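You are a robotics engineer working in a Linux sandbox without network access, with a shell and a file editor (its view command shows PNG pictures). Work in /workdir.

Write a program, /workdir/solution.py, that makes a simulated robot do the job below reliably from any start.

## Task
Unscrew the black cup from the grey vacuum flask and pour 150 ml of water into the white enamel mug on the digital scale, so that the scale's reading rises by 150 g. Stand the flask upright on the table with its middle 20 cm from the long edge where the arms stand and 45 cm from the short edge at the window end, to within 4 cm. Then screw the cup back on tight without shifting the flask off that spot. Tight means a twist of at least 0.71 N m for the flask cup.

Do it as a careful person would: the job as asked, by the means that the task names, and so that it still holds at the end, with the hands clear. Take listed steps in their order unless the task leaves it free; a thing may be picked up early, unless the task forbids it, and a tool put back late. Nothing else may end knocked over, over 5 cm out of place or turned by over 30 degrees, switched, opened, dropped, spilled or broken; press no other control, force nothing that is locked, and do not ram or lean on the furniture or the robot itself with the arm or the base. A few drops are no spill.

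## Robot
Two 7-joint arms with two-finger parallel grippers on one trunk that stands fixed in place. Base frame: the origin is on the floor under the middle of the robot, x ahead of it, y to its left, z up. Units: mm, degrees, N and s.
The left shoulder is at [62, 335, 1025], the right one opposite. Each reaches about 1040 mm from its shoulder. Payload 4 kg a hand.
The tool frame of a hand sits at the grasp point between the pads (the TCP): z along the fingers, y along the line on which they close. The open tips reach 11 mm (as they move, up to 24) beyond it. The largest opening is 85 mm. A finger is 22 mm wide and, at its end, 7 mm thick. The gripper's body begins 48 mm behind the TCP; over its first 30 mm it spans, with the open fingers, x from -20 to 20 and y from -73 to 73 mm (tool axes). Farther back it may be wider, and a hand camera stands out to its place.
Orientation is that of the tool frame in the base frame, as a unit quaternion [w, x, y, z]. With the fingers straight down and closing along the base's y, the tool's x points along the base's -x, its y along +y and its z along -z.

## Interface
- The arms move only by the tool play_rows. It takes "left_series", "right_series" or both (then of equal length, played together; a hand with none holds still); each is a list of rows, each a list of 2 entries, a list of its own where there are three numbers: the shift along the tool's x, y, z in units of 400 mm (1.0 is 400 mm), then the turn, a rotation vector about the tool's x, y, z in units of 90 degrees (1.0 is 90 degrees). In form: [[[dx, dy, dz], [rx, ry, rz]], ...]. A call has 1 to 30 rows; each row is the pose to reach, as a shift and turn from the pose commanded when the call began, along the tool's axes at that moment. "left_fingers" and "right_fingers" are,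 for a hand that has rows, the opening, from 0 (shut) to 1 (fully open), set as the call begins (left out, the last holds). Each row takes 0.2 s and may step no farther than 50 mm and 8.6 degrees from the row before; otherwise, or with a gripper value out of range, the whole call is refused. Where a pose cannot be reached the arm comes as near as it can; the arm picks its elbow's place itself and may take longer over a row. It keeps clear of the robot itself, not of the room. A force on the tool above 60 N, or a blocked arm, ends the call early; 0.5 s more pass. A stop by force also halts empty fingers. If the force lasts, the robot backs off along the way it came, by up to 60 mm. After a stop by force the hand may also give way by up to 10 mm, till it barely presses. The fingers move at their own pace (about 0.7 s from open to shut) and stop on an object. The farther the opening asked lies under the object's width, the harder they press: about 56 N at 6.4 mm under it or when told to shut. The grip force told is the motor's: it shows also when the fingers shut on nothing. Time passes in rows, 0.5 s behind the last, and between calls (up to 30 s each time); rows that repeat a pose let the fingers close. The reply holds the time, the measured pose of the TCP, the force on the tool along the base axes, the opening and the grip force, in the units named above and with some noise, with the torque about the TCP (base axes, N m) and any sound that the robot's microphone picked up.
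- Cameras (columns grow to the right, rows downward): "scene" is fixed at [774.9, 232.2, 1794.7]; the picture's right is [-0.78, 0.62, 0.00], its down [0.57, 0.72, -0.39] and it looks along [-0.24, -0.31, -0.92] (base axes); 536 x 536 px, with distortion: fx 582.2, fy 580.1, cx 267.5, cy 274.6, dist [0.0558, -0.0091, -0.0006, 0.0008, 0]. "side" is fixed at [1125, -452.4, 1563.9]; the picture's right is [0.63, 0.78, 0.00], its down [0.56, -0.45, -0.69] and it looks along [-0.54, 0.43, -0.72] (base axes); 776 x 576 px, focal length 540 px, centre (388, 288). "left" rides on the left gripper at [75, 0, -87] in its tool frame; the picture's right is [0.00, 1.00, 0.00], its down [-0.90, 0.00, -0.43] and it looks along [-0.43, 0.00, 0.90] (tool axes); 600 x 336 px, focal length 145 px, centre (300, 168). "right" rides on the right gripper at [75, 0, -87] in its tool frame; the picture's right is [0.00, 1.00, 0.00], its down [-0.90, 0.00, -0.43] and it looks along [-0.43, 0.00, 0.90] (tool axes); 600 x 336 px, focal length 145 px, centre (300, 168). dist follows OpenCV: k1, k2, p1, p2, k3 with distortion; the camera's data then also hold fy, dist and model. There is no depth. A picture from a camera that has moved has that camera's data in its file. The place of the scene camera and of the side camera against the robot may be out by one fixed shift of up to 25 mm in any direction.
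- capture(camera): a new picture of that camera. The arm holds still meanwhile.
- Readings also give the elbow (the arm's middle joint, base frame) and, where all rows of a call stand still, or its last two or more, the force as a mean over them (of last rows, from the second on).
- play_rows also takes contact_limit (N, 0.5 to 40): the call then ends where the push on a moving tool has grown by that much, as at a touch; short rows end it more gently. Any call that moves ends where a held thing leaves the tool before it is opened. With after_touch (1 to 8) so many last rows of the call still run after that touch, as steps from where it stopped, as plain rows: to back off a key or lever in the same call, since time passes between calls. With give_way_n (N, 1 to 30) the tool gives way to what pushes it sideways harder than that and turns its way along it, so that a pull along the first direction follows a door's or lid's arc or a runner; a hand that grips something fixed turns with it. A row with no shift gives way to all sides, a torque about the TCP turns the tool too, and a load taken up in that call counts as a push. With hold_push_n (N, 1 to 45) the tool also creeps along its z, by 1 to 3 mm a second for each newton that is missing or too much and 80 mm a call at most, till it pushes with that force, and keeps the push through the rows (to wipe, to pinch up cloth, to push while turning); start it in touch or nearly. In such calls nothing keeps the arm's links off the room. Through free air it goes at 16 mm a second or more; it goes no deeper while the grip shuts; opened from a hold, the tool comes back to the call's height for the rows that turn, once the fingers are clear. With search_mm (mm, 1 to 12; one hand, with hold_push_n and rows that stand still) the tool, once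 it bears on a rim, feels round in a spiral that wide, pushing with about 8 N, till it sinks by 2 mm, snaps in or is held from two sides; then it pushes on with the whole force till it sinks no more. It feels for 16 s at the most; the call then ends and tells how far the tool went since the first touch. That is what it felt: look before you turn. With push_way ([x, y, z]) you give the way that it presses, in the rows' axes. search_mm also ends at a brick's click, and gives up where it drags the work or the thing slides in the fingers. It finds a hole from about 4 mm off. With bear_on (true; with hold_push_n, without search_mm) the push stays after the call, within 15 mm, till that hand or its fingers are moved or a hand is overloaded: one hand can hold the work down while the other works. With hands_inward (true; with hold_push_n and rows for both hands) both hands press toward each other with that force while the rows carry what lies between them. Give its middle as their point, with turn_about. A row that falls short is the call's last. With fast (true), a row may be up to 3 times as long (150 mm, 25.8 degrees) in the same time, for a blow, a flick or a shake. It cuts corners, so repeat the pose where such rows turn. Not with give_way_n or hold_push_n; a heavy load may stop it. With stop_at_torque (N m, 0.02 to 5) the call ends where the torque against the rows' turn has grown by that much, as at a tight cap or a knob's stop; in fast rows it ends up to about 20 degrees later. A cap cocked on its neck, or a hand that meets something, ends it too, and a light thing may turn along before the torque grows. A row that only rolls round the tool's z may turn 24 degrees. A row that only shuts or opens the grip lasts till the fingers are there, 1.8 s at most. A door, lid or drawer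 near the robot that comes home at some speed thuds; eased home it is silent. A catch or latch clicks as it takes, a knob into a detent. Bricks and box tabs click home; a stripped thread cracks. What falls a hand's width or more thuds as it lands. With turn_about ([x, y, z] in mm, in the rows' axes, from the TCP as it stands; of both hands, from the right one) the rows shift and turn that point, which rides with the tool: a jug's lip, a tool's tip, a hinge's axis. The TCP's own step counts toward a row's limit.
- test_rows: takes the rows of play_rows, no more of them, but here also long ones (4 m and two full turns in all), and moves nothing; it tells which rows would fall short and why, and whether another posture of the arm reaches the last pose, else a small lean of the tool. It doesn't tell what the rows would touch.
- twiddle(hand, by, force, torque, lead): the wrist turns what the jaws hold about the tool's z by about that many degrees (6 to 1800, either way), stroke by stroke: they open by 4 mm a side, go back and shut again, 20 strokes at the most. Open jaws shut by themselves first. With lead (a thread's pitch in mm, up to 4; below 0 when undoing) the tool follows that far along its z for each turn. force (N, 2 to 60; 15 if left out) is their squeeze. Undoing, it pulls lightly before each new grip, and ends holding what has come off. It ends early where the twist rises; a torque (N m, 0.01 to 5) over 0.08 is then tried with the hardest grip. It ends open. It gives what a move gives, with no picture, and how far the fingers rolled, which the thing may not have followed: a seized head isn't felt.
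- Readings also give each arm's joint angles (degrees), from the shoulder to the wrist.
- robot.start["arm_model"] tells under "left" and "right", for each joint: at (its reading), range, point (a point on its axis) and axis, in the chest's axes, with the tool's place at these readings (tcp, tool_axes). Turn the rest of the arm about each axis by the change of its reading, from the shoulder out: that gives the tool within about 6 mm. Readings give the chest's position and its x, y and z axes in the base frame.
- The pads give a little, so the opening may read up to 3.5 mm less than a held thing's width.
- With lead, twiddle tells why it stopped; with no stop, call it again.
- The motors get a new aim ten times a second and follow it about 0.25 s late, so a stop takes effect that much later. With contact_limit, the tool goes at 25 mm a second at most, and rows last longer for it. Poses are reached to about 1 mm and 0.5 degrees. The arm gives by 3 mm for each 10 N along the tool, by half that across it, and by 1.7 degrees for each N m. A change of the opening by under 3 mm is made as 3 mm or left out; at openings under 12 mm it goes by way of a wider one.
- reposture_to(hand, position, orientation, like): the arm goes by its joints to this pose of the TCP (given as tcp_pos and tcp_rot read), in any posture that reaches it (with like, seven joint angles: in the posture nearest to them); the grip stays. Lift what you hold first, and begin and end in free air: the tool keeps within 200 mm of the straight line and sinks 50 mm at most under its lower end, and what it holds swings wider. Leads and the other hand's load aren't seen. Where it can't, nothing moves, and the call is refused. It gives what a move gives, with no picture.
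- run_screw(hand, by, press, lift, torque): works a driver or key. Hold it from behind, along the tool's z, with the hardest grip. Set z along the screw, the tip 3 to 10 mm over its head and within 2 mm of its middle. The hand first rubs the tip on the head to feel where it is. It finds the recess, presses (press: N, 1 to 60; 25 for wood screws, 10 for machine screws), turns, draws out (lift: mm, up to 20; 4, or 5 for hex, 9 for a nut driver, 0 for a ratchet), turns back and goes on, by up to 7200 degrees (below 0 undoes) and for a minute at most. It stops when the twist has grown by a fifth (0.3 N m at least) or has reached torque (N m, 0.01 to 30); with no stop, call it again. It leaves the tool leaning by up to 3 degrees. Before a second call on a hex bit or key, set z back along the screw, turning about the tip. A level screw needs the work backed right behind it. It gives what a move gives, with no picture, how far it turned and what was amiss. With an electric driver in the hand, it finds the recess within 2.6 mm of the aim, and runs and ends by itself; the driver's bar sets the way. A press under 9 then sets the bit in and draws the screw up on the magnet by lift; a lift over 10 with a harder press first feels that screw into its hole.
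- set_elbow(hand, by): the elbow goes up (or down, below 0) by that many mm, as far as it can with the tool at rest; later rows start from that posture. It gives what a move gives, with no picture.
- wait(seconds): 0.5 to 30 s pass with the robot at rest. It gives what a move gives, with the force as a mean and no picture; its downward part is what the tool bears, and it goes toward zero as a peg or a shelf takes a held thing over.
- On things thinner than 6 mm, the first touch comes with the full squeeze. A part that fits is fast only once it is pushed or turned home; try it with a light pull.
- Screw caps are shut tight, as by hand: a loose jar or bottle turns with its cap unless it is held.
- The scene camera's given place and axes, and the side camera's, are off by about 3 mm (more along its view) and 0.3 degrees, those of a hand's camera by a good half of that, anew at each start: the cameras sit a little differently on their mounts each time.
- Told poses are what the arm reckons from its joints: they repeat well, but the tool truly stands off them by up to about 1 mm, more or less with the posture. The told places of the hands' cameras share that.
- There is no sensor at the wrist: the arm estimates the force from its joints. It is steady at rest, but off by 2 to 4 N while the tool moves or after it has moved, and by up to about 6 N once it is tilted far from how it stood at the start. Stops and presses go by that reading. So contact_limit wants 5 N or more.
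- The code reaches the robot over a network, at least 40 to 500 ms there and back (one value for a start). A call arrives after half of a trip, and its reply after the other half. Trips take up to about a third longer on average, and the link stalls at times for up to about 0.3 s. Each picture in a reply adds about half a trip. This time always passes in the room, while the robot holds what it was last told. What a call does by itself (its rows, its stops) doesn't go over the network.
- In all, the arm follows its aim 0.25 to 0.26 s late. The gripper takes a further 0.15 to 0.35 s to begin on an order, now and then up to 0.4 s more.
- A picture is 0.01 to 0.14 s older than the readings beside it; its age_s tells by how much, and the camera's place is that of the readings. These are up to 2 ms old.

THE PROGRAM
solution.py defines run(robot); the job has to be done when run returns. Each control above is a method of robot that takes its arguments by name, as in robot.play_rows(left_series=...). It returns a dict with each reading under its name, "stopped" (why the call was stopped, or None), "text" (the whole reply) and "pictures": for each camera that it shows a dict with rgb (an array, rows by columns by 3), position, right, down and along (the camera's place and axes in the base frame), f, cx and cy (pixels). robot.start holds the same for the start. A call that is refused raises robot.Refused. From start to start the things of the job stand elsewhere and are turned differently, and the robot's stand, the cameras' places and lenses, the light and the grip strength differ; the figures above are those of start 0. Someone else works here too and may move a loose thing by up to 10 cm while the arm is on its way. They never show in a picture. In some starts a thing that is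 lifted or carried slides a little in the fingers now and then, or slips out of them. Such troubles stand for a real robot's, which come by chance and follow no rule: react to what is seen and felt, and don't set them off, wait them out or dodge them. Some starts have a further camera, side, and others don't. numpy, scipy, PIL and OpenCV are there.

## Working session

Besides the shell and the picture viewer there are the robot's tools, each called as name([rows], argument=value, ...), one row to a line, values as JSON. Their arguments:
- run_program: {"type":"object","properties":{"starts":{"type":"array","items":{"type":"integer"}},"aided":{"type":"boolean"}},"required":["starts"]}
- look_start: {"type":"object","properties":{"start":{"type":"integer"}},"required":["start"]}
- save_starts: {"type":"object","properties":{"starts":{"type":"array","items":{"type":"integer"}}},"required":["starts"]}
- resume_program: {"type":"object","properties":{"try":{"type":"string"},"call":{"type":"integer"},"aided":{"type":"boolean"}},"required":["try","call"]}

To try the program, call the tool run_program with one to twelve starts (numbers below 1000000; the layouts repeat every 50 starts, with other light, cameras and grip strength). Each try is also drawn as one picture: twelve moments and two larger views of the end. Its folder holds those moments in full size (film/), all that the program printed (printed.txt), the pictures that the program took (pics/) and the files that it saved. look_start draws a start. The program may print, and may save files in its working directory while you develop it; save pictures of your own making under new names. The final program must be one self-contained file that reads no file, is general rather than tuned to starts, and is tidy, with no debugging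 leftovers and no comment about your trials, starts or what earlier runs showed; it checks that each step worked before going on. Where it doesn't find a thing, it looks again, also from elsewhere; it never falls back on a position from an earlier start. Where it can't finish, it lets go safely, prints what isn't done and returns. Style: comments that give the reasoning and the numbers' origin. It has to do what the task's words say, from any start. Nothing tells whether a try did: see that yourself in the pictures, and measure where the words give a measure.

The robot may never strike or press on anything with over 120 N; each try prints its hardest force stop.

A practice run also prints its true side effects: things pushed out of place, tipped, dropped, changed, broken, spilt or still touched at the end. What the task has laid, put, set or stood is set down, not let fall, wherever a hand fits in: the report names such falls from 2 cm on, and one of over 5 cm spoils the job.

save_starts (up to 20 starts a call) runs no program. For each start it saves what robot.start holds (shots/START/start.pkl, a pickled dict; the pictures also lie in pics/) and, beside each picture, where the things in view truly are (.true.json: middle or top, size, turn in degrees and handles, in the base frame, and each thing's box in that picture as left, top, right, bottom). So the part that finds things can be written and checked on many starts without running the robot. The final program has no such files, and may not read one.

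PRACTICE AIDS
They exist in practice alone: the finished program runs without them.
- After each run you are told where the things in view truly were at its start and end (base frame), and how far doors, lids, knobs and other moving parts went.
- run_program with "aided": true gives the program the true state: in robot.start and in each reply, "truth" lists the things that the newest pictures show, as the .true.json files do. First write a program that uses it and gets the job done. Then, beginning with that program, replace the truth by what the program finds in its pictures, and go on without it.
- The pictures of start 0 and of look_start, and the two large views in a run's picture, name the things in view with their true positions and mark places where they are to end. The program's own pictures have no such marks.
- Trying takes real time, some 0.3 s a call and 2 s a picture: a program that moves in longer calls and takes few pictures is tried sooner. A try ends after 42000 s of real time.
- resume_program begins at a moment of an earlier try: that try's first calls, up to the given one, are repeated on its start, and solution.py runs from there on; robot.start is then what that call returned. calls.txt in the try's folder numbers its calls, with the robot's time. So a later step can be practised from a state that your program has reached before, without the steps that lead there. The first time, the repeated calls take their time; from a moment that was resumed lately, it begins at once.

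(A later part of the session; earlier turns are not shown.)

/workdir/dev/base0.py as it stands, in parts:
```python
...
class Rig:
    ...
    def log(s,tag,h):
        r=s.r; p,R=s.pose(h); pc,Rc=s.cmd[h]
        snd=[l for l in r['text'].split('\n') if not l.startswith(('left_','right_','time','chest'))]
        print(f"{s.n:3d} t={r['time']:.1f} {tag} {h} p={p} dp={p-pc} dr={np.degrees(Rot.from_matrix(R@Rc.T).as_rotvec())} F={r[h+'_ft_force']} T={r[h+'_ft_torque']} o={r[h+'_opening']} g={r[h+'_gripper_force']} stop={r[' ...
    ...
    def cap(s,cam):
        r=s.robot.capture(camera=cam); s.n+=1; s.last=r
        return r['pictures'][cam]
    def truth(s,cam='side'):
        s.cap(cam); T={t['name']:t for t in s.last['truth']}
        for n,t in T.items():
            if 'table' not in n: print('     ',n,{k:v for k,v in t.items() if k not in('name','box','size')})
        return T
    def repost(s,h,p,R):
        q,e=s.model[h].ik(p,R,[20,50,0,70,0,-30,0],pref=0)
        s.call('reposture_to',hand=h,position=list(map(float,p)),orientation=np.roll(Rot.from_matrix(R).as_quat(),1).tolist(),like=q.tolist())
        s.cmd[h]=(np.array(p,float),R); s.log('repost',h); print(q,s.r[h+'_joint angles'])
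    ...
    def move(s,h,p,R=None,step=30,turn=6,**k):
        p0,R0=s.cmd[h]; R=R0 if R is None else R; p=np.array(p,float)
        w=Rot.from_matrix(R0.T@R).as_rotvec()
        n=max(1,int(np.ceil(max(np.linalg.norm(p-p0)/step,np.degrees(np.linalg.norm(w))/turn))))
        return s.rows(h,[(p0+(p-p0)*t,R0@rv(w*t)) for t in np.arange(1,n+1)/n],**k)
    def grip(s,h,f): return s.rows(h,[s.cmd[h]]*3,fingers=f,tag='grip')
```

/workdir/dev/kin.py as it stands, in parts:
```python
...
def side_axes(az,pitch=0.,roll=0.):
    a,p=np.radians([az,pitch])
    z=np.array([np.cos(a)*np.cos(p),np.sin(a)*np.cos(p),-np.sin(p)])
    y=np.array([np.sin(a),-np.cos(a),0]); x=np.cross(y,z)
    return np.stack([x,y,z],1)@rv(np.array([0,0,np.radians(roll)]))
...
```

```bash
cd /workdir; ls runs/003_start0 runs/003_start0/pics; grep -v "heaped\|rag \|marker\|counting\|digital\|enamel" runs/003_start0/printed.txt | sed 's/\["[a-z]* joints allow[^"]*"\]//' | cut -c1-260; head runs/003_start0/calls.txt | cut -c1-200
```

```text
runs/003_start0:
calls.txt
film
film.png
pics
printed.txt
solution.py

runs/003_start0/pics:
000_left.json
000_left.png
000_right.json
000_right.png
000_scene.json
000_scene.png
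000_side.json
000_side.png
003_right.json
003_right.png
005_right.json
005_right.png
007_right.json
007_right.png
010_right.json
010_right.png
011_side.json
011_side.png
018_side.json
018_side.png
021_left.json
021_left.png
023_left.json
023_left.png
025_left.json
025_left.png
028_left.json
028_left.png
038_side.json
038_side.png
045_side.json
045_side.png
052_side.json
052_side.png
056_scene.json
056_scene.png
  1 t=11.2 repost right p=[ 545.1 -187.6  965.3] dp=[0.17 0.47 0.3 ] dr=[ 0.    0.   -0.13] F=[-0.1, -2.6, 2.5] T=[-0.57, -0.08, -0.11] o=85.2 g=0.0 stop=None [] []
[-16.28  53.87   0.   137.61  61.78 -95.49  10.1 ] [-18.6, 54.0, -3.1, 137.5, 61.8, -93.3, 11.5]
dict_keys(['stopped', 'text', 'taken', 'truth', 'pictures']) taken
  3 t=12.8 pre right p=[ 579.8 -152.2  864.4] dp=[-0.49  0.51 -0.6 ] dr=[ 0.02 -0.26 -0.03] F=[0.3, -3.7, 3.5] T=[-0.82, 0.05, 0.21] o=85.2 g=0.1 stop=None [] 
time: 12.8
left_tcp_pos: [352.8, 131.6, 1160.9]
left_tcp_rot: [0.001, 0.0, 1.0, 0.0]
left_ft_force: [1.5, 0.7, 0.1]
left_ft_torque: [-0.15, 0.22, -0.27]
left_opening: 85.2
left_gripper_force: 0.1
left_joint angles: [22.9, 6.0, -12.7, 79.2, 1.4, 94.9, 144.5]
left_elbow: [100.9, 319.1, 1442.9]
right_tcp_pos: [579.8, -152.2, 864.4]
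right_tcp_rot: [-0.27, 0.652, 0.271, 0.655]
right_ft_force: [0.3, -3.7, 3.5]
right_ft_torque: [-0.82, 0.05, 0.21]
right_opening: 85.2
right_gripper_force: 0.1
right_joint angles: [-12.4, 71.2, -5.3, 126.3, 55.9, -96.0, 17.3]
right_elbow: [447.9, -421.1, 1161.0]
right joints allow a turn about the tool's z of: [310.0, -170.0]
chest position: [-0.1, -0.2, 1024.9]
chest axes: [[1.0, 0.0, 0.0], [0.0, 1.0, 0.0], [0.0, 0.0, 1.0]]
  5 t=15.1 in right p=[651.  -82.1 865.2] dp=[ 0.  -0.1  0.2] dr=[-0.03  0.07 -0.1 ] F=[0.0, -3.1, 2.9] T=[-0.56, 0.01, 0.04] o=85.2 g=0.0 stop=None [] 
  7 t=16.9 grip right p=[650.8 -81.9 865.4] dp=[-0.2  0.1  0.4] dr=[0.07 0.03 0.  ] F=[-0.8, -1.5, 2.7] T=[-0.34, -0.18, -0.07] o=73.2 g=54.9 stop=None [] 
      vacuum flask {'centre': [651.0, -82.0, 877.0], 'yaw': 178.0, 'tilt': 0, 'foot_top_z': [750.0, 1003.0]}
      flask cup {'centre': [651.0, -82.0, 982.0], 'yaw': 178.0, 'tilt': 0, 'foot_top_z': [949.0, 1015.0]}
      pick-up magnet {'centre': [710.0, -480.0, 785.0], 'yaw': -90.0, 'tilt': 0, 'foot_top_z': [750.0, 821.0]}
 10 t=18.5 lift right p=[650.9 -82.4 879.3] dp=[-0.1 -0.4 -0.7] dr=[ 0.    0.   -0.07] F=[0.5, -3.4, -5.6] T=[-0.53, -0.1, -0.01] o=73.2 g=54.8 stop=None [] 
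 11 t=20.1 wait right p=[650.8 -82.1 879.5] dp=[-0.2 -0.1 -0.5] dr=[-0.03  0.07 -0.1 ] F=[0.4, -3.3, -5.8] T=[-0.53, -0.1, -0.01] o=73.2 g=55.0 stop=None [] []
 12 t=23.0 carry right p=[ 800.2 -100.4  883.3] dp=[ 0.2 -0.4  3.3] dr=[ 0.03 -0.07 -0.1 ] F=[-4.7, -3.1, 6.3] T=[-0.41, 0.05, -0.13] o=72.0 g=56.1 stop=None [] 
 13 t=24.6 down right p=[800.5 -99.3 883.4] dp=[ 0.5  0.7 18.4] dr=[ 0.47 -0.51  0.  ] F=[-9.1, -4.0, 20.7] T=[-0.46, 0.29, -0.21] o=72.0 g=55.3 stop=None [] 
 14 t=26.2 wait right p=[800.5 -99.2 883.4] dp=[ 0.5  0.8 18.4] dr=[ 0.5  -0.58 -0.03] F=[-9.0, -4.0, 20.4] T=[-0.46, 0.29, -0.2] o=72.0 g=55.0 stop=None [] []
      vacuum flask {'centre': [796.0, -104.0, 878.0], 'yaw': 173.0, 'tilt': 2, 'foot_top_z': [749.0, 1006.0]}
      flask cup {'centre': [799.0, -103.0, 983.0], 'yaw': 173.0, 'tilt': 2, 'foot_top_z': [948.0, 1018.0]}
 16 t=39.3 repost left p=[ 725.7   27.3 1068. ] dp=[-0.44 -0.63 -0.05] dr=[ 0.06 -0.29  0.  ] F=[-2.3, -0.7, 0.0] T=[-0.04, -0.07, 0.16] o=85.2 g=0.0 stop=None [] []
[  4.08  42.5   -0.    90.18  73.18 -58.43 -45.6 ] [2.7, 42.7, -2.4, 90.1, 73.7, -57.1, -44.8]
 18 t=41.0 pre left p=[760.4 -32.1 995.2] dp=[-0.21 -0.33 -0.69] dr=[-0.06 -0.32 -0.03] F=[-3.7, -0.1, 1.5] T=[0.25, -0.08, 0.41] o=85.2 g=0.1 stop=None [] 
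 20 t=43.0 in left p=[ 799.9 -100.5  981.1] dp=[-0.1 -0.5 -0.9] dr=[ 0.05 -0.28 -0.14] F=[-3.6, 1.4, 1.9] T=[0.35, 0.17, 0.13] o=85.2 g=0.1 stop=None [] 
 22 t=44.8 grip left p=[ 798.9 -100.2  981.9] dp=[-1.1 -0.2 -0.1] dr=[ 0.01 -0.16 -0.24] F=[-5.6, 1.4, 1.5] T=[0.33, -0.03, 0.28] o=72.8 g=55.1 stop=None [] 
 24 t=45.8 turn left p=[ 798.6 -100.3  981.9] dp=[-1.4 -0.3 -0.1] dr=[ 0.2  -0.06 -1.75] F=[-4.5, 0.0, 2.3] T=[-0.02, 0.06, -0.79] o=72.8 g=55.4 stop=None [] 
 24 t=45.8     right p=[801.9 -99.3 883.4] dp=[ 1.9  0.7 18.4] dr=[ 0.58 -0.55  1.28] F=[-3.6, -3.8, 20.5] T=[-0.47, 0.35, 0.77] o=72.0 g=55.5 stop=None [] 
 25 t=46.6 turn left p=[ 798.2 -100.7  981.9] dp=[-1.8 -0.7 -0.1] dr=[ 0.34 -0.25 -2.  ] F=[-4.0, 0.5, 4.8] T=[0.43, 0.01, -1.14] o=72.8 g=54.8 stop=None [] 
 25 t=46.6     right p=[802.1 -99.4 883.2] dp=[ 2.1  0.6 18.2] dr=[ 0.46 -0.69  2.18] F=[-1.6, -2.8, 19.9] T=[-0.47, 0.25, 1.15] o=72.0 g=55.0 stop=None [] 
 26 t=47.7 turn left p=[ 798.1 -100.4  982. ] dp=[-1.9 -0.4  0. ] dr=[ 0.39 -0.06 -2.35] F=[-5.1, 0.1, 4.4] T=[0.37, -0.02, -1.17] o=72.8 g=55.3 stop=None [] 
 26 t=47.7     right p=[802.1 -99.1 883.2] dp=[ 2.1  0.9 18.2] dr=[ 0.31 -0.75  2.18] F=[-1.6, -3.1, 20.0] T=[-0.48, 0.31, 1.3] o=72.0 g=54.7 stop=None [] 
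 27 t=48.7 turn left p=[ 798.1 -100.4  982.1] dp=[-1.9 -0.4  0.1] dr=[ 0.51  0.13 -1.71] F=[-6.5, -0.4, 4.3] T=[0.44, 0.24, -0.83] o=72.8 g=55.0 stop=None [] 
 27 t=48.7     right p=[802.2 -99.  883.2] dp=[ 2.2  1.  18.2] dr=[ 0.38 -0.72  2.26] F=[-0.7, -2.4, 20.2] T=[-0.5, 0.26, 1.14] o=72.0 g=55.2 stop=None [] 
 28 t=49.7 turn left p=[ 798.3 -100.3  982.3] dp=[-1.7 -0.3  0.3] dr=[ 0.5   0.32 -1.44] F=[-6.6, -1.1, 3.7] T=[0.46, 0.31, -0.51] o=72.8 g=54.8 stop=None [] 
 28 t=49.7     right p=[802.4 -98.8 883.3] dp=[ 2.4  1.2 18.3] dr=[ 0.46 -0.69  1.67] F=[0.2, -2.3, 20.7] T=[-0.56, 0.32, 0.92] o=72.0 g=54.9 stop=None [] 
 29 t=51.2 turn left p=[ 798.8 -100.4  982.4] dp=[-1.2 -0.4  0.4] dr=[ 0.33  0.33 -0.21] F=[-6.3, -0.6, 4.3] T=[0.26, 0.42, 0.08] o=72.8 g=54.5 stop=None [] 
 29 t=51.2     right p=[802.5 -98.6 883.2] dp=[ 2.5  1.4 18.2] dr=[ 0.72 -0.67  0.33] F=[-2.5, -1.8, 21.7] T=[-0.57, 0.5, 0.0] o=72.0 g=54.4 stop=None [] 
 30 t=52.8 turn left p=[799.1 -99.5 983.2] dp=[-0.9  0.5  1.2] dr=[ 0.22  0.61 -0.18] F=[-6.8, -1.2, 4.5] T=[0.14, 0.3, -0.09] o=72.8 g=54.6 stop=None [] 
 30 t=52.8     right p=[802.9 -98.1 883.3] dp=[ 2.9  1.9 18.3] dr=[ 0.81 -0.89  0.3 ] F=[-1.9, -1.0, 18.8] T=[-0.24, 0.19, -0.02] o=72.0 g=54.9 stop=None [] 
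 31 t=54.4 turn left p=[799.4 -99.7 983.5] dp=[-0.6  0.3  1.5] dr=[ 0.32  0.23 -0.03] F=[-4.9, -2.3, 5.7] T=[0.29, 0.46, 0.02] o=72.8 g=54.9 stop=None [] 
      vacuum flask {'centre': [798.0, -103.0, 878.0], 'yaw': 174.0, 'tilt': 3, 'foot_top_z': [749.0, 1007.0]}
      flask cup {'centre': [802.0, -101.0, 984.0], 'yaw': -127.0, 'tilt': 3, 'foot_top_z': [949.0, 1019.0]}
 33 t=57.1 grip left p=[798.7 -99.8 983.5] dp=[-1.3  0.2  1.5] dr=[ 0.32 -0.02 -0.03] F=[-2.3, -0.4, 1.7] T=[0.09, 0.12, -0.04] o=85.2 g=0.0 stop=None [] 
 34 t=60.4 back left p=[ 799.4 -100.2  981.5] dp=[-0.6 -0.2 -0.5] dr=[-0.08 -0.02 -0.04] F=[-2.1, -0.3, 1.6] T=[0.22, 0.07, 0.19] o=85.2 g=0.1 stop=None [] 
 35 t=62.3 grip left p=[ 800.  -100.4  982.2] dp=[ 0.  -0.4  0.2] dr=[-0.08 -0.02 -0.04] F=[-3.2, 0.0, 2.3] T=[0.3, 0.13, 0.04] o=74.4 g=55.8 stop=None [] 
 36 t=65.8 turn left p=[799.5 -99.3 983.7] dp=[-0.5  0.7  1.7] dr=[0.57 0.3  0.03] F=[-6.0, -1.3, 5.2] T=[0.25, 0.4, 0.01] o=74.0 g=55.3 stop=None [] 
      vacuum flask {'centre': [798.0, -103.0, 878.0], 'yaw': 174.0, 'tilt': 3, 'foot_top_z': [749.0, 1007.0]}
      flask cup {'centre': [801.0, -100.0, 984.0], 'yaw': -66.0, 'tilt': 3, 'foot_top_z': [949.0, 1019.0]}
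 38 t=68.5 grip left p=[799.1 -99.3 983.7] dp=[-0.9  0.7  1.7] dr=[0.57 0.14 0.03] F=[-2.9, 0.2, 1.5] T=[-0.02, 0.09, -0.23] o=85.2 g=0.1 stop=None [] 
 39 t=72.1 back left p=[ 800.  -100.7  981.7] dp=[ 0.  -0.7 -0.3] dr=[-0.03  0.05 -0.08] F=[-2.2, -0.2, 1.7] T=[0.32, 0.06, 0.08] o=85.2 g=0.0 stop=None [] 
 40 t=73.9 grip left p=[ 800.1 -100.3  981.6] dp=[ 0.1 -0.3 -0.4] dr=[-0.11  0.1  -0.14] F=[-5.7, -0.8, 1.7] T=[0.17, 0.22, 0.41] o=73.6 g=55.7 stop=None [] 
 41 t=77.7 turn left p=[799.3 -99.9 983.1] dp=[-0.7  0.1  1.1] dr=[ 0.72  0.39 -0.14] F=[-5.6, 0.1, 3.2] T=[0.38, 0.32, 0.07] o=73.6 g=55.2 stop=None [] 
      vacuum flask {'centre': [798.0, -103.0, 878.0], 'yaw': 174.0, 'tilt': 2, 'foot_top_z': [749.0, 1006.0]}
      flask cup {'centre': [801.0, -101.0, 985.0], 'yaw': -5.0, 'tilt': 2, 'foot_top_z': [950.0, 1020.0]}
 43 t=79.5 grip left p=[799.9 -99.9 981.9] dp=[-0.1  0.1 -0.1] dr=[ 0.07  0.23 -0.09] F=[-3.4, -1.5, 0.3] T=[0.1, -0.04, 0.15] o=84.8 g=0.0 stop=None [] 
 44 t=83.5 back left p=[ 800.  -100.4  982.4] dp=[ 0.  -0.4  0.4] dr=[-0.19 -0.04 -0.15] F=[-3.4, 0.2, 1.4] T=[0.27, 0.05, 0.24] o=84.8 g=0.0 stop=None [] 
1 11.2 s reposture_to
2 11.4 s capture
3 12.8 s play_rows
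4 13.0 s capture
5 15.1 s play_rows
6 15.2 s capture
7 16.9 s play_rows
8 17.0 s capture
9 17.2 s capture
10 18.5 s play_rows
```

View /workdir/runs/003_start0/film.png

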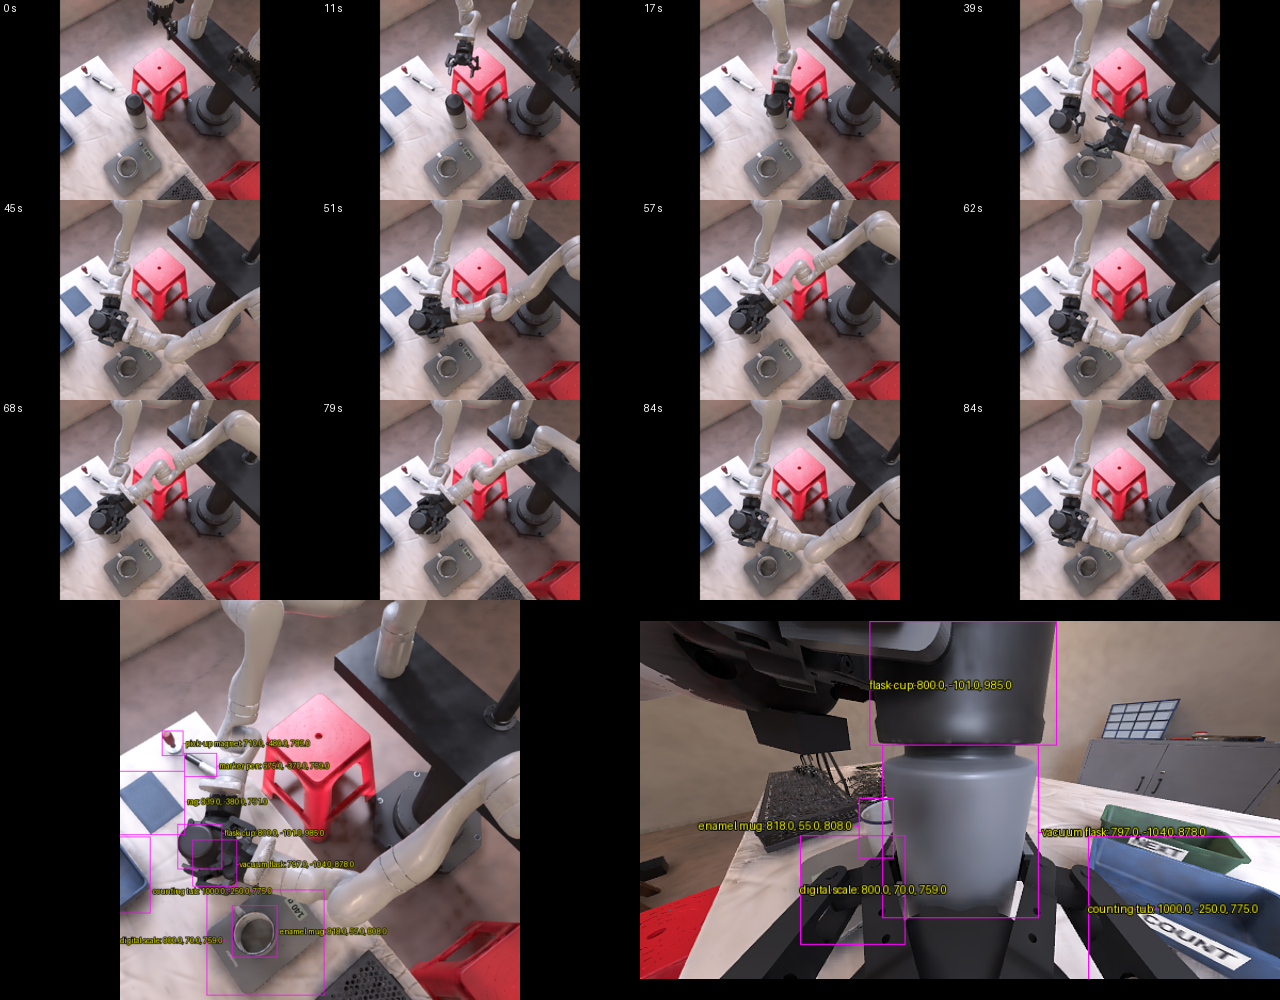

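```bash
cd /workdir; cat > dev/tile.py <<'E'
import sys,cv2,numpy as np
# tile.py out cols scale files...
out,cols,sc=sys.argv[1],int(sys.argv[2]),float(sys.argv[3]); ims=[]
for f in sys.argv[4:]:
    im=cv2.imread(f); im=cv2.resize(im,None,fx=sc,fy=sc,interpolation=cv2.INTER_CUBIC if sc>1 else cv2.INTER_AREA)
    cv2.putText(im,'/'.join(x for x in f.split('/')[-3:] if x!='pics'),(4,14),0,0.45,(0,255,0),1); ims.append(im)
H=max(i.shape[0] for i in ims);W=max(i.shape[1] for i in ims)
ims=[cv2.copyMakeBorder(i,0,H-i.shape[0],0,W-i.shape[1],0) for i in ims]
while len(ims)%cols: ims.append(ims[0]*0)
cv2.imwrite(out,np.vstack([np.hstack(ims[i:i+cols]) for i in range(0,len(ims),cols)]))
E
P=runs/003_start0/pics; python3 dev/tile.py dev/z.png 3 1 $P/003_right.png $P/005_right.png $P/007_right.png $P/010_right.png $P/021_left.png $P/023_left.png $P/025_left.png $P/028_left.png
```

```text
(no output)
```

View /workdir/dev/z.png

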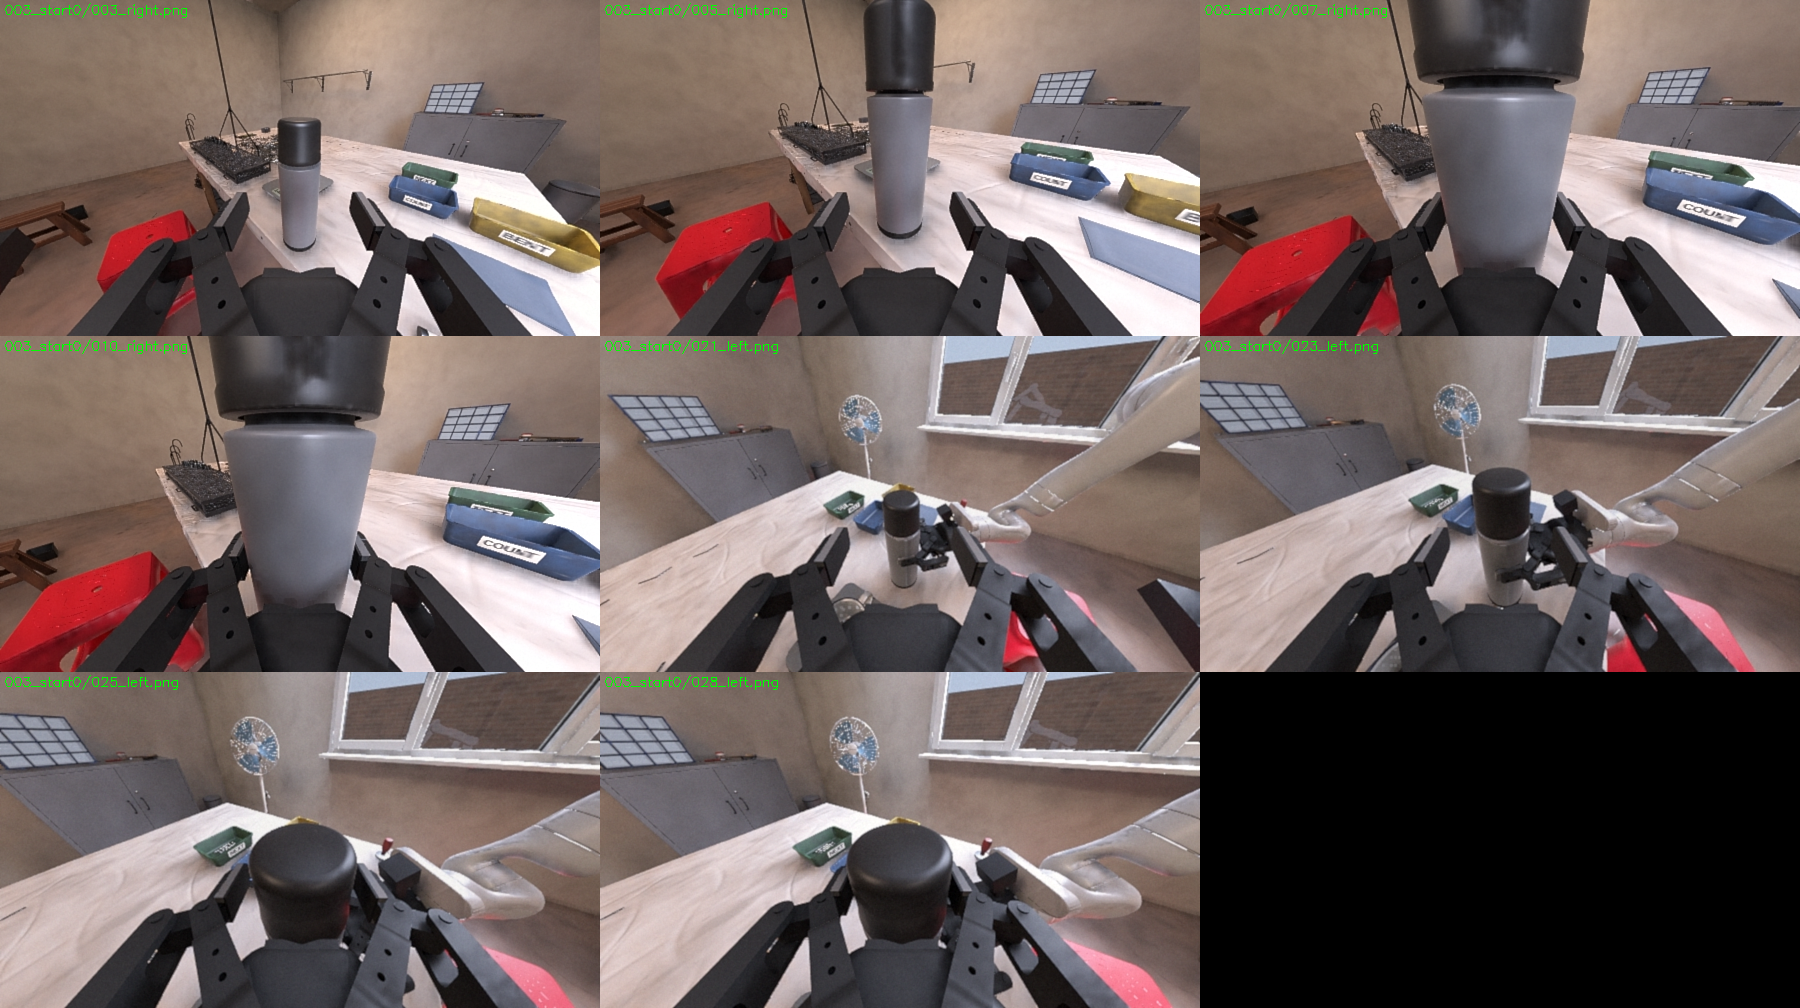

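```bash
cd /workdir/dev; sed -i "s/if 'table' not in n:/if n in('vacuum flask','flask cup','enamel mug'):/; s/not l.startswith(('left_','right_','time','chest'))/not l.startswith(('left_','right_','time','chest','left joints','right joints'))/" base0.py
cat > e2.py <<'E'
def run(robot):
    g=Rig(robot); T={t['name']:t for t in robot.start['truth']}
    F=np.array(T['vacuum flask']['centre'][:2]); M=np.array(T['enamel mug']['centre'][:2]); G=M-[18,155]
    R=side_axes(40,0); p=np.r_[F,870]
    g.repost('right',p-150*R[:,2]+100*Z,R); T=g.truth('right'); F=np.array(T['vacuum flask']['centre'][:2]); p=np.r_[F,870]
    g.move('right',p-100*R[:,2],tag='pre')
    g.move('right',p,step=15,tag='in')
    g.grip('right',0)
    g.move('right',p+30*Z,step=5,tag='lift'); g.truth('right')
    g.move('right',np.r_[G,900],step=15,tag='carry'); g.truth('right')
    g.move('right',np.r_[G,860],step=3,tag='down',contact_limit=7); g.truth('right')
    g.grip('right',1); T=g.truth('right'); G=np.array(T['vacuum flask']['centre'][:2]); g.move('right',np.r_[G,870]); g.grip('right',0)
    c=np.r_[G,982]; L=side_axes(-60,10)
    g.repost('left',c-150*L[:,2]+60*Z,L)
    g.move('left',c-80*L[:,2],tag='pre')
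    g.move('left',c,step=15,tag='in')
    for i in range(20):
        g.grip('left',0)
        g.move('left',c+.67*Z,side_axes(0,10),turn=6,tag='turn')
        r=g.move('left',c+8*Z,step=2,tag='pull',contact_limit=10); g.truth('right')
        if not r['stopped']: break
        g.move('left',c+.67*Z); c=c+.67*Z
        g.grip('left',1); g.move('left',c,L,tag='back')
    for dz in (20,40,60,80):
        g.move('left',c+dz*Z,step=5,tag='up',contact_limit=10); g.truth('right')
    g.cap('left'); g.cap('side')
    g.move('left',np.r_[M+[-120,120],1070],side_axes(-50,10),tag='away'); g.truth('left'); g.cap('side'); g.cap('scene')
E
cat kin.py base0.py e2.py > ../solution.py
```

```text
(no output)
```

run_program(starts=[0,3], aided=true)

```text
start 0: the program ran to its end; ended at 73 s after 43 calls; force stops 0; side effects: flask is still touched; flask/cap is still touched; picture: runs/004_start0/film.png
truly, at the start (base frame, mm): vacuum flask middle [651.0, -82.0, 876.0], turned 178.0 degrees; enamel mug middle [818.0, 55.0, 808.0], turned -90.0 degrees; work table front top [760.0, -50.0, 750.0], turned -90.0 degrees; flask cup middle [651.0, -82.0, 982.0], turned 178.0 degrees
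truly, at the end (base frame, mm): vacuum flask middle [759.0, -27.0, 909.0], turned -170.0 degrees; enamel mug middle [818.0, 55.0, 808.0], turned -90.0 degrees; flask cup middle [752.0, -14.0, 1014.0], turned -86.0 degrees; digital scale tare button middle [714.0, 15.0, 769.0], slid to -0.0 (shut 0.0, open 2.0); digital scale middle [800.0, 70.0, 759.0], turned -90.0 degrees; heaped strip middle [932.0, 223.0, 755.0], turned 1.0 degrees; heaped strip middle [928.0, 235.0, 756.0], turned -38.0 degrees; heaped strip middle [935.0, 232.0, 751.0], turned -60.0 degrees; heaped strip middle [940.0, 234.0, 753.0], turned -38.0 degrees; heaped strip middle [931.0, 242.0, 755.0], turned -48.0 degrees; counting tub middle [1000.0, -250.0, 775.0], turned -87.0 degrees; heaped strip middle [944.0, 239.0, 760.0], turned -53.0 degrees; heaped strip middle [981.0, 228.0, 756.0], turned -52.0 degrees; heaped strip middle [933.0, 267.0, 751.0], turned -21.0 degrees; heaped strip middle [960.0, 254.0, 754.0], turned -58.0 degrees; heaped strip middle [956.0, 262.0, 761.0], turned -64.0 degrees
truly, parts that move: digital scale tare button slides from 0 (shut) to 2 (open) mm: -0 at the start, -0 to -0 on the way, -0 at the end
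: -90.0, 'tilt': 0, 'foot_top_z': [768.0, 848.0], 'handles': [[818.0, -2.0, 819.0]]}
      flask cup {'centre': [800.0, -100.0, 995.0], 'yaw': -61.0, 'tilt': 1, 'foot_top_z': [961.0, 1029.0]}
 34 t=68.6 up left p=[ 800.6 -100.9  994.3] dp=[  0.6   -0.9  -48.37] dr=[1.79 0.14 0.01] F=[-2.0, 0.0, -3.9] T=[0.02, 0.4, 0.07] o=73.2 g=55.6 stop=stopped in row 5 (left hand): the arm was blocked; the commanded pose is now the measured one [] ['stops so far: 1', 'stopped in row 5 (left hand): the arm was blocked; the commanded pose is now the measured one']
      vacuum flask {'centre': [800.0, -98.0, 888.0], 'yaw': 178.0, 'tilt': 2, 'foot_top_z': [760.0, 1016.0]}
      enamel mug {'centre': [818.0, 55.0, 808.0], 'yaw': -90.0, 'tilt': 0, 'foot_top_z': [768.0, 848.0], 'handles': [[818.0, -2.0, 819.0]]}
      flask cup {'centre': [800.0, -101.0, 995.0], 'yaw': -61.0, 'tilt': 2, 'foot_top_z': [960.0, 1029.0]}
 36 t=70.2 up left p=[ 801.3  -99.5 1001.7] dp=[  1.3    0.5  -60.97] dr=[ 0.01 -0.16  0.16] F=[-2.6, 0.5, -5.7] T=[-0.11, -0.19, 0.15] o=73.2 g=55.1 stop=stopped in row 4 (left hand): the force on the tool changed by as much as was asked; the commanded pose now lies on the row's line, as far along as the tool got [] ['stops so far: 1', "stopped in row 4 (left hand): the force on the tool changed by as much as was asked; the commanded pose now lies on the row's line, as far along as the tool got"]
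      vacuum flask {'centre': [801.0, -97.0, 894.0], 'yaw': 178.0, 'tilt': 2, 'foot_top_z': [766.0, 1022.0]}
      enamel mug {'centre': [818.0, 55.0, 808.0], 'yaw': -90.0, 'tilt': 0, 'foot_top_z': [768.0, 848.0], 'handles': [[818.0, -2.0, 819.0]]}
      flask cup {'centre': [800.0, -100.0, 1001.0], 'yaw': -61.0, 'tilt': 2, 'foot_top_z': [966.0, 1035.0]}
 40 t=72.8 away left p=[ 750.2  -17.1 1015.1] dp=[  52.2 -192.1  -54.9] dr=[-1.83  1.62 26.02] F=[-4.0, -1.8, -3.2] T=[0.41, 0.42, 0.23] o=74.4 g=55.7 stop=stopped in row 7 (right hand): the arm was blocked; the commanded pose is now the measured one [] ['stops so far: 2', 'stopped in row 7 (right hand): the arm was blocked; the commanded pose is now the measured one']
      vacuum flask {'centre': [758.0, -24.0, 908.0], 'yaw': -170.0, 'tilt': 8, 'foot_top_z': [776.0, 1040.0]}
      enamel mug {'centre': [818.0, 55.0, 808.0], 'yaw': -90.0, 'tilt': 0, 'foot_top_z': [768.0, 848.0], 'handles': [[818.0, -2.0, 819.0]]}
      flask cup {'centre': [751.0, -11.0, 1014.0], 'yaw': -86.0, 'tilt': 8, 'foot_top_z': [974.0, 1053.0]}

start 3: the program ran to its end; ended at 110 s after 50 calls; force stops 0; side effects: flask is still touched; flask/cap is still touched; picture: runs/004_start3/film.png
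truly, at the start (base frame, mm): vacuum flask middle [713.0, -160.0, 876.0], turned 133.0 degrees; enamel mug middle [868.0, 55.0, 808.0], turned -90.0 degrees; work table front top [810.0, -50.0, 750.0], turned -90.0 degrees; flask cup middle [713.0, -160.0, 982.0], turned 133.0 degrees
truly, at the end (base frame, mm): vacuum flask middle [809.0, -26.0, 901.0], turned 153.0 degrees; enamel mug middle [868.0, 55.0, 808.0], turned -90.0 degrees; flask cup middle [796.0, -8.0, 1006.0], turned -76.0 degrees; digital scale tare button middle [764.0, 15.0, 769.0], slid to -0.0 (shut 0.0, open 2.0); digital scale middle [850.0, 70.0, 759.0], turned -90.0 degrees; heaped strip middle [982.0, 223.0, 755.0], turned 1.0 degrees; heaped strip middle [978.0, 235.0, 756.0], turned -38.0 degrees; heaped strip middle [990.0, 234.0, 753.0], turned -38.0 degrees; heaped strip middle [981.0, 242.0, 755.0], turned -48.0 degrees; heaped strip middle [994.0, 239.0, 760.0], turned -53.0 degrees; counting tub middle [1050.0, -250.0, 775.0], turned -87.0 degrees; heaped strip middle [1031.0, 228.0, 756.0], turned -52.0 degrees; heaped strip middle [983.0, 267.0, 751.0], turned -21.0 degrees; heaped strip middle [1010.0, 254.0, 754.0], turned -58.0 degrees; heaped strip middle [1006.0, 262.0, 761.0], turned -64.0 degrees; heaped strip middle [993.0, 273.0, 759.0], turned -29.0 degrees
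truly, parts that move: digital scale tare button slides from 0 (shut) to 2 (open) mm: -0 at the start, -0 to -0 on the way, -0 at the end
aw': -45.0, 'tilt': 1, 'foot_top_z': [954.0, 1022.0]}
 41 t=100.5 up left p=[851.2 -99.4 993.4] dp=[  0.2    0.6  -49.94] dr=[ 0.   -0.16 -0.  ] F=[1.7, -0.7, -7.5] T=[-0.13, 0.29, 0.07] o=73.1 g=56.1 stop=stopped in row 4 (left hand): the force on the tool changed by as much as was asked; the commanded pose now lies on the row's line, as far along as the tool got [] ['stops so far: 1', "stopped in row 4 (left hand): the force on the tool changed by as much as was asked; the commanded pose now lies on the row's line, as far along as the tool got"]
      vacuum flask {'centre': [850.0, -99.0, 885.0], 'yaw': 143.0, 'tilt': 1, 'foot_top_z': [758.0, 1012.0]}
      enamel mug {'centre': [868.0, 55.0, 808.0], 'yaw': -90.0, 'tilt': 0, 'foot_top_z': [768.0, 848.0], 'handles': [[868.0, -2.0, 819.0]]}
      flask cup {'centre': [852.0, -100.0, 992.0], 'yaw': -45.0, 'tilt': 1, 'foot_top_z': [959.0, 1026.0]}
 43 t=103.0 up left p=[ 851.6 -100.   997.7] dp=[  0.6    0.   -65.64] dr=[ 0.19 -0.09  0.31] F=[1.5, -2.8, -8.9] T=[-0.3, -0.05, 0.32] o=73.1 g=56.1 stop=stopped in row 4 (left hand): the force on the tool changed by as much as was asked; the commanded pose now lies on the row's line, as far along as the tool got [] ['stops so far: 1', "stopped in row 4 (left hand): the force on the tool changed by as much as was asked; the commanded pose now lies on the row's line, as far along as the tool got"]
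      vacuum flask {'centre': [851.0, -99.0, 889.0], 'yaw': 143.0, 'tilt': 0, 'foot_top_z': [762.0, 1016.0]}
      enamel mug {'centre': [868.0, 55.0, 808.0], 'yaw': -90.0, 'tilt': 0, 'foot_top_z': [768.0, 848.0], 'handles': [[868.0, -2.0, 819.0]]}
      flask cup {'centre': [851.0, -100.0, 997.0], 'yaw': -45.0, 'tilt': 0, 'foot_top_z': [963.0, 1030.0]}
 47 t=107.6 away left p=[ 794.5  -11.  1004.4] dp=[  46.5 -186.   -65.6] dr=[-1.5   2.8  22.79] F=[3.6, -3.8, -8.5] T=[0.07, -0.26, -0.06] o=73.1 g=55.0 stop=stopped in row 7 (right hand): the arm was blocked; the commanded pose is now the measured one [] ['stops so far: 2', 'stopped in row 7 (right hand): the arm was blocked; the commanded pose is now the measured one']
      vacuum flask {'centre': [809.0, -26.0, 901.0], 'yaw': 153.0, 'tilt': 12, 'foot_top_z': [766.0, 1035.0]}
      enamel mug {'centre': [868.0, 55.0, 808.0], 'yaw': -90.0, 'tilt': 0, 'foot_top_z': [768.0, 848.0], 'handles': [[868.0, -2.0, 819.0]]}
      flask cup {'centre': [796.0, -8.0, 1005.0], 'yaw': -76.0, 'tilt': 12, 'foot_top_z': [963.0, 1047.0]}
```

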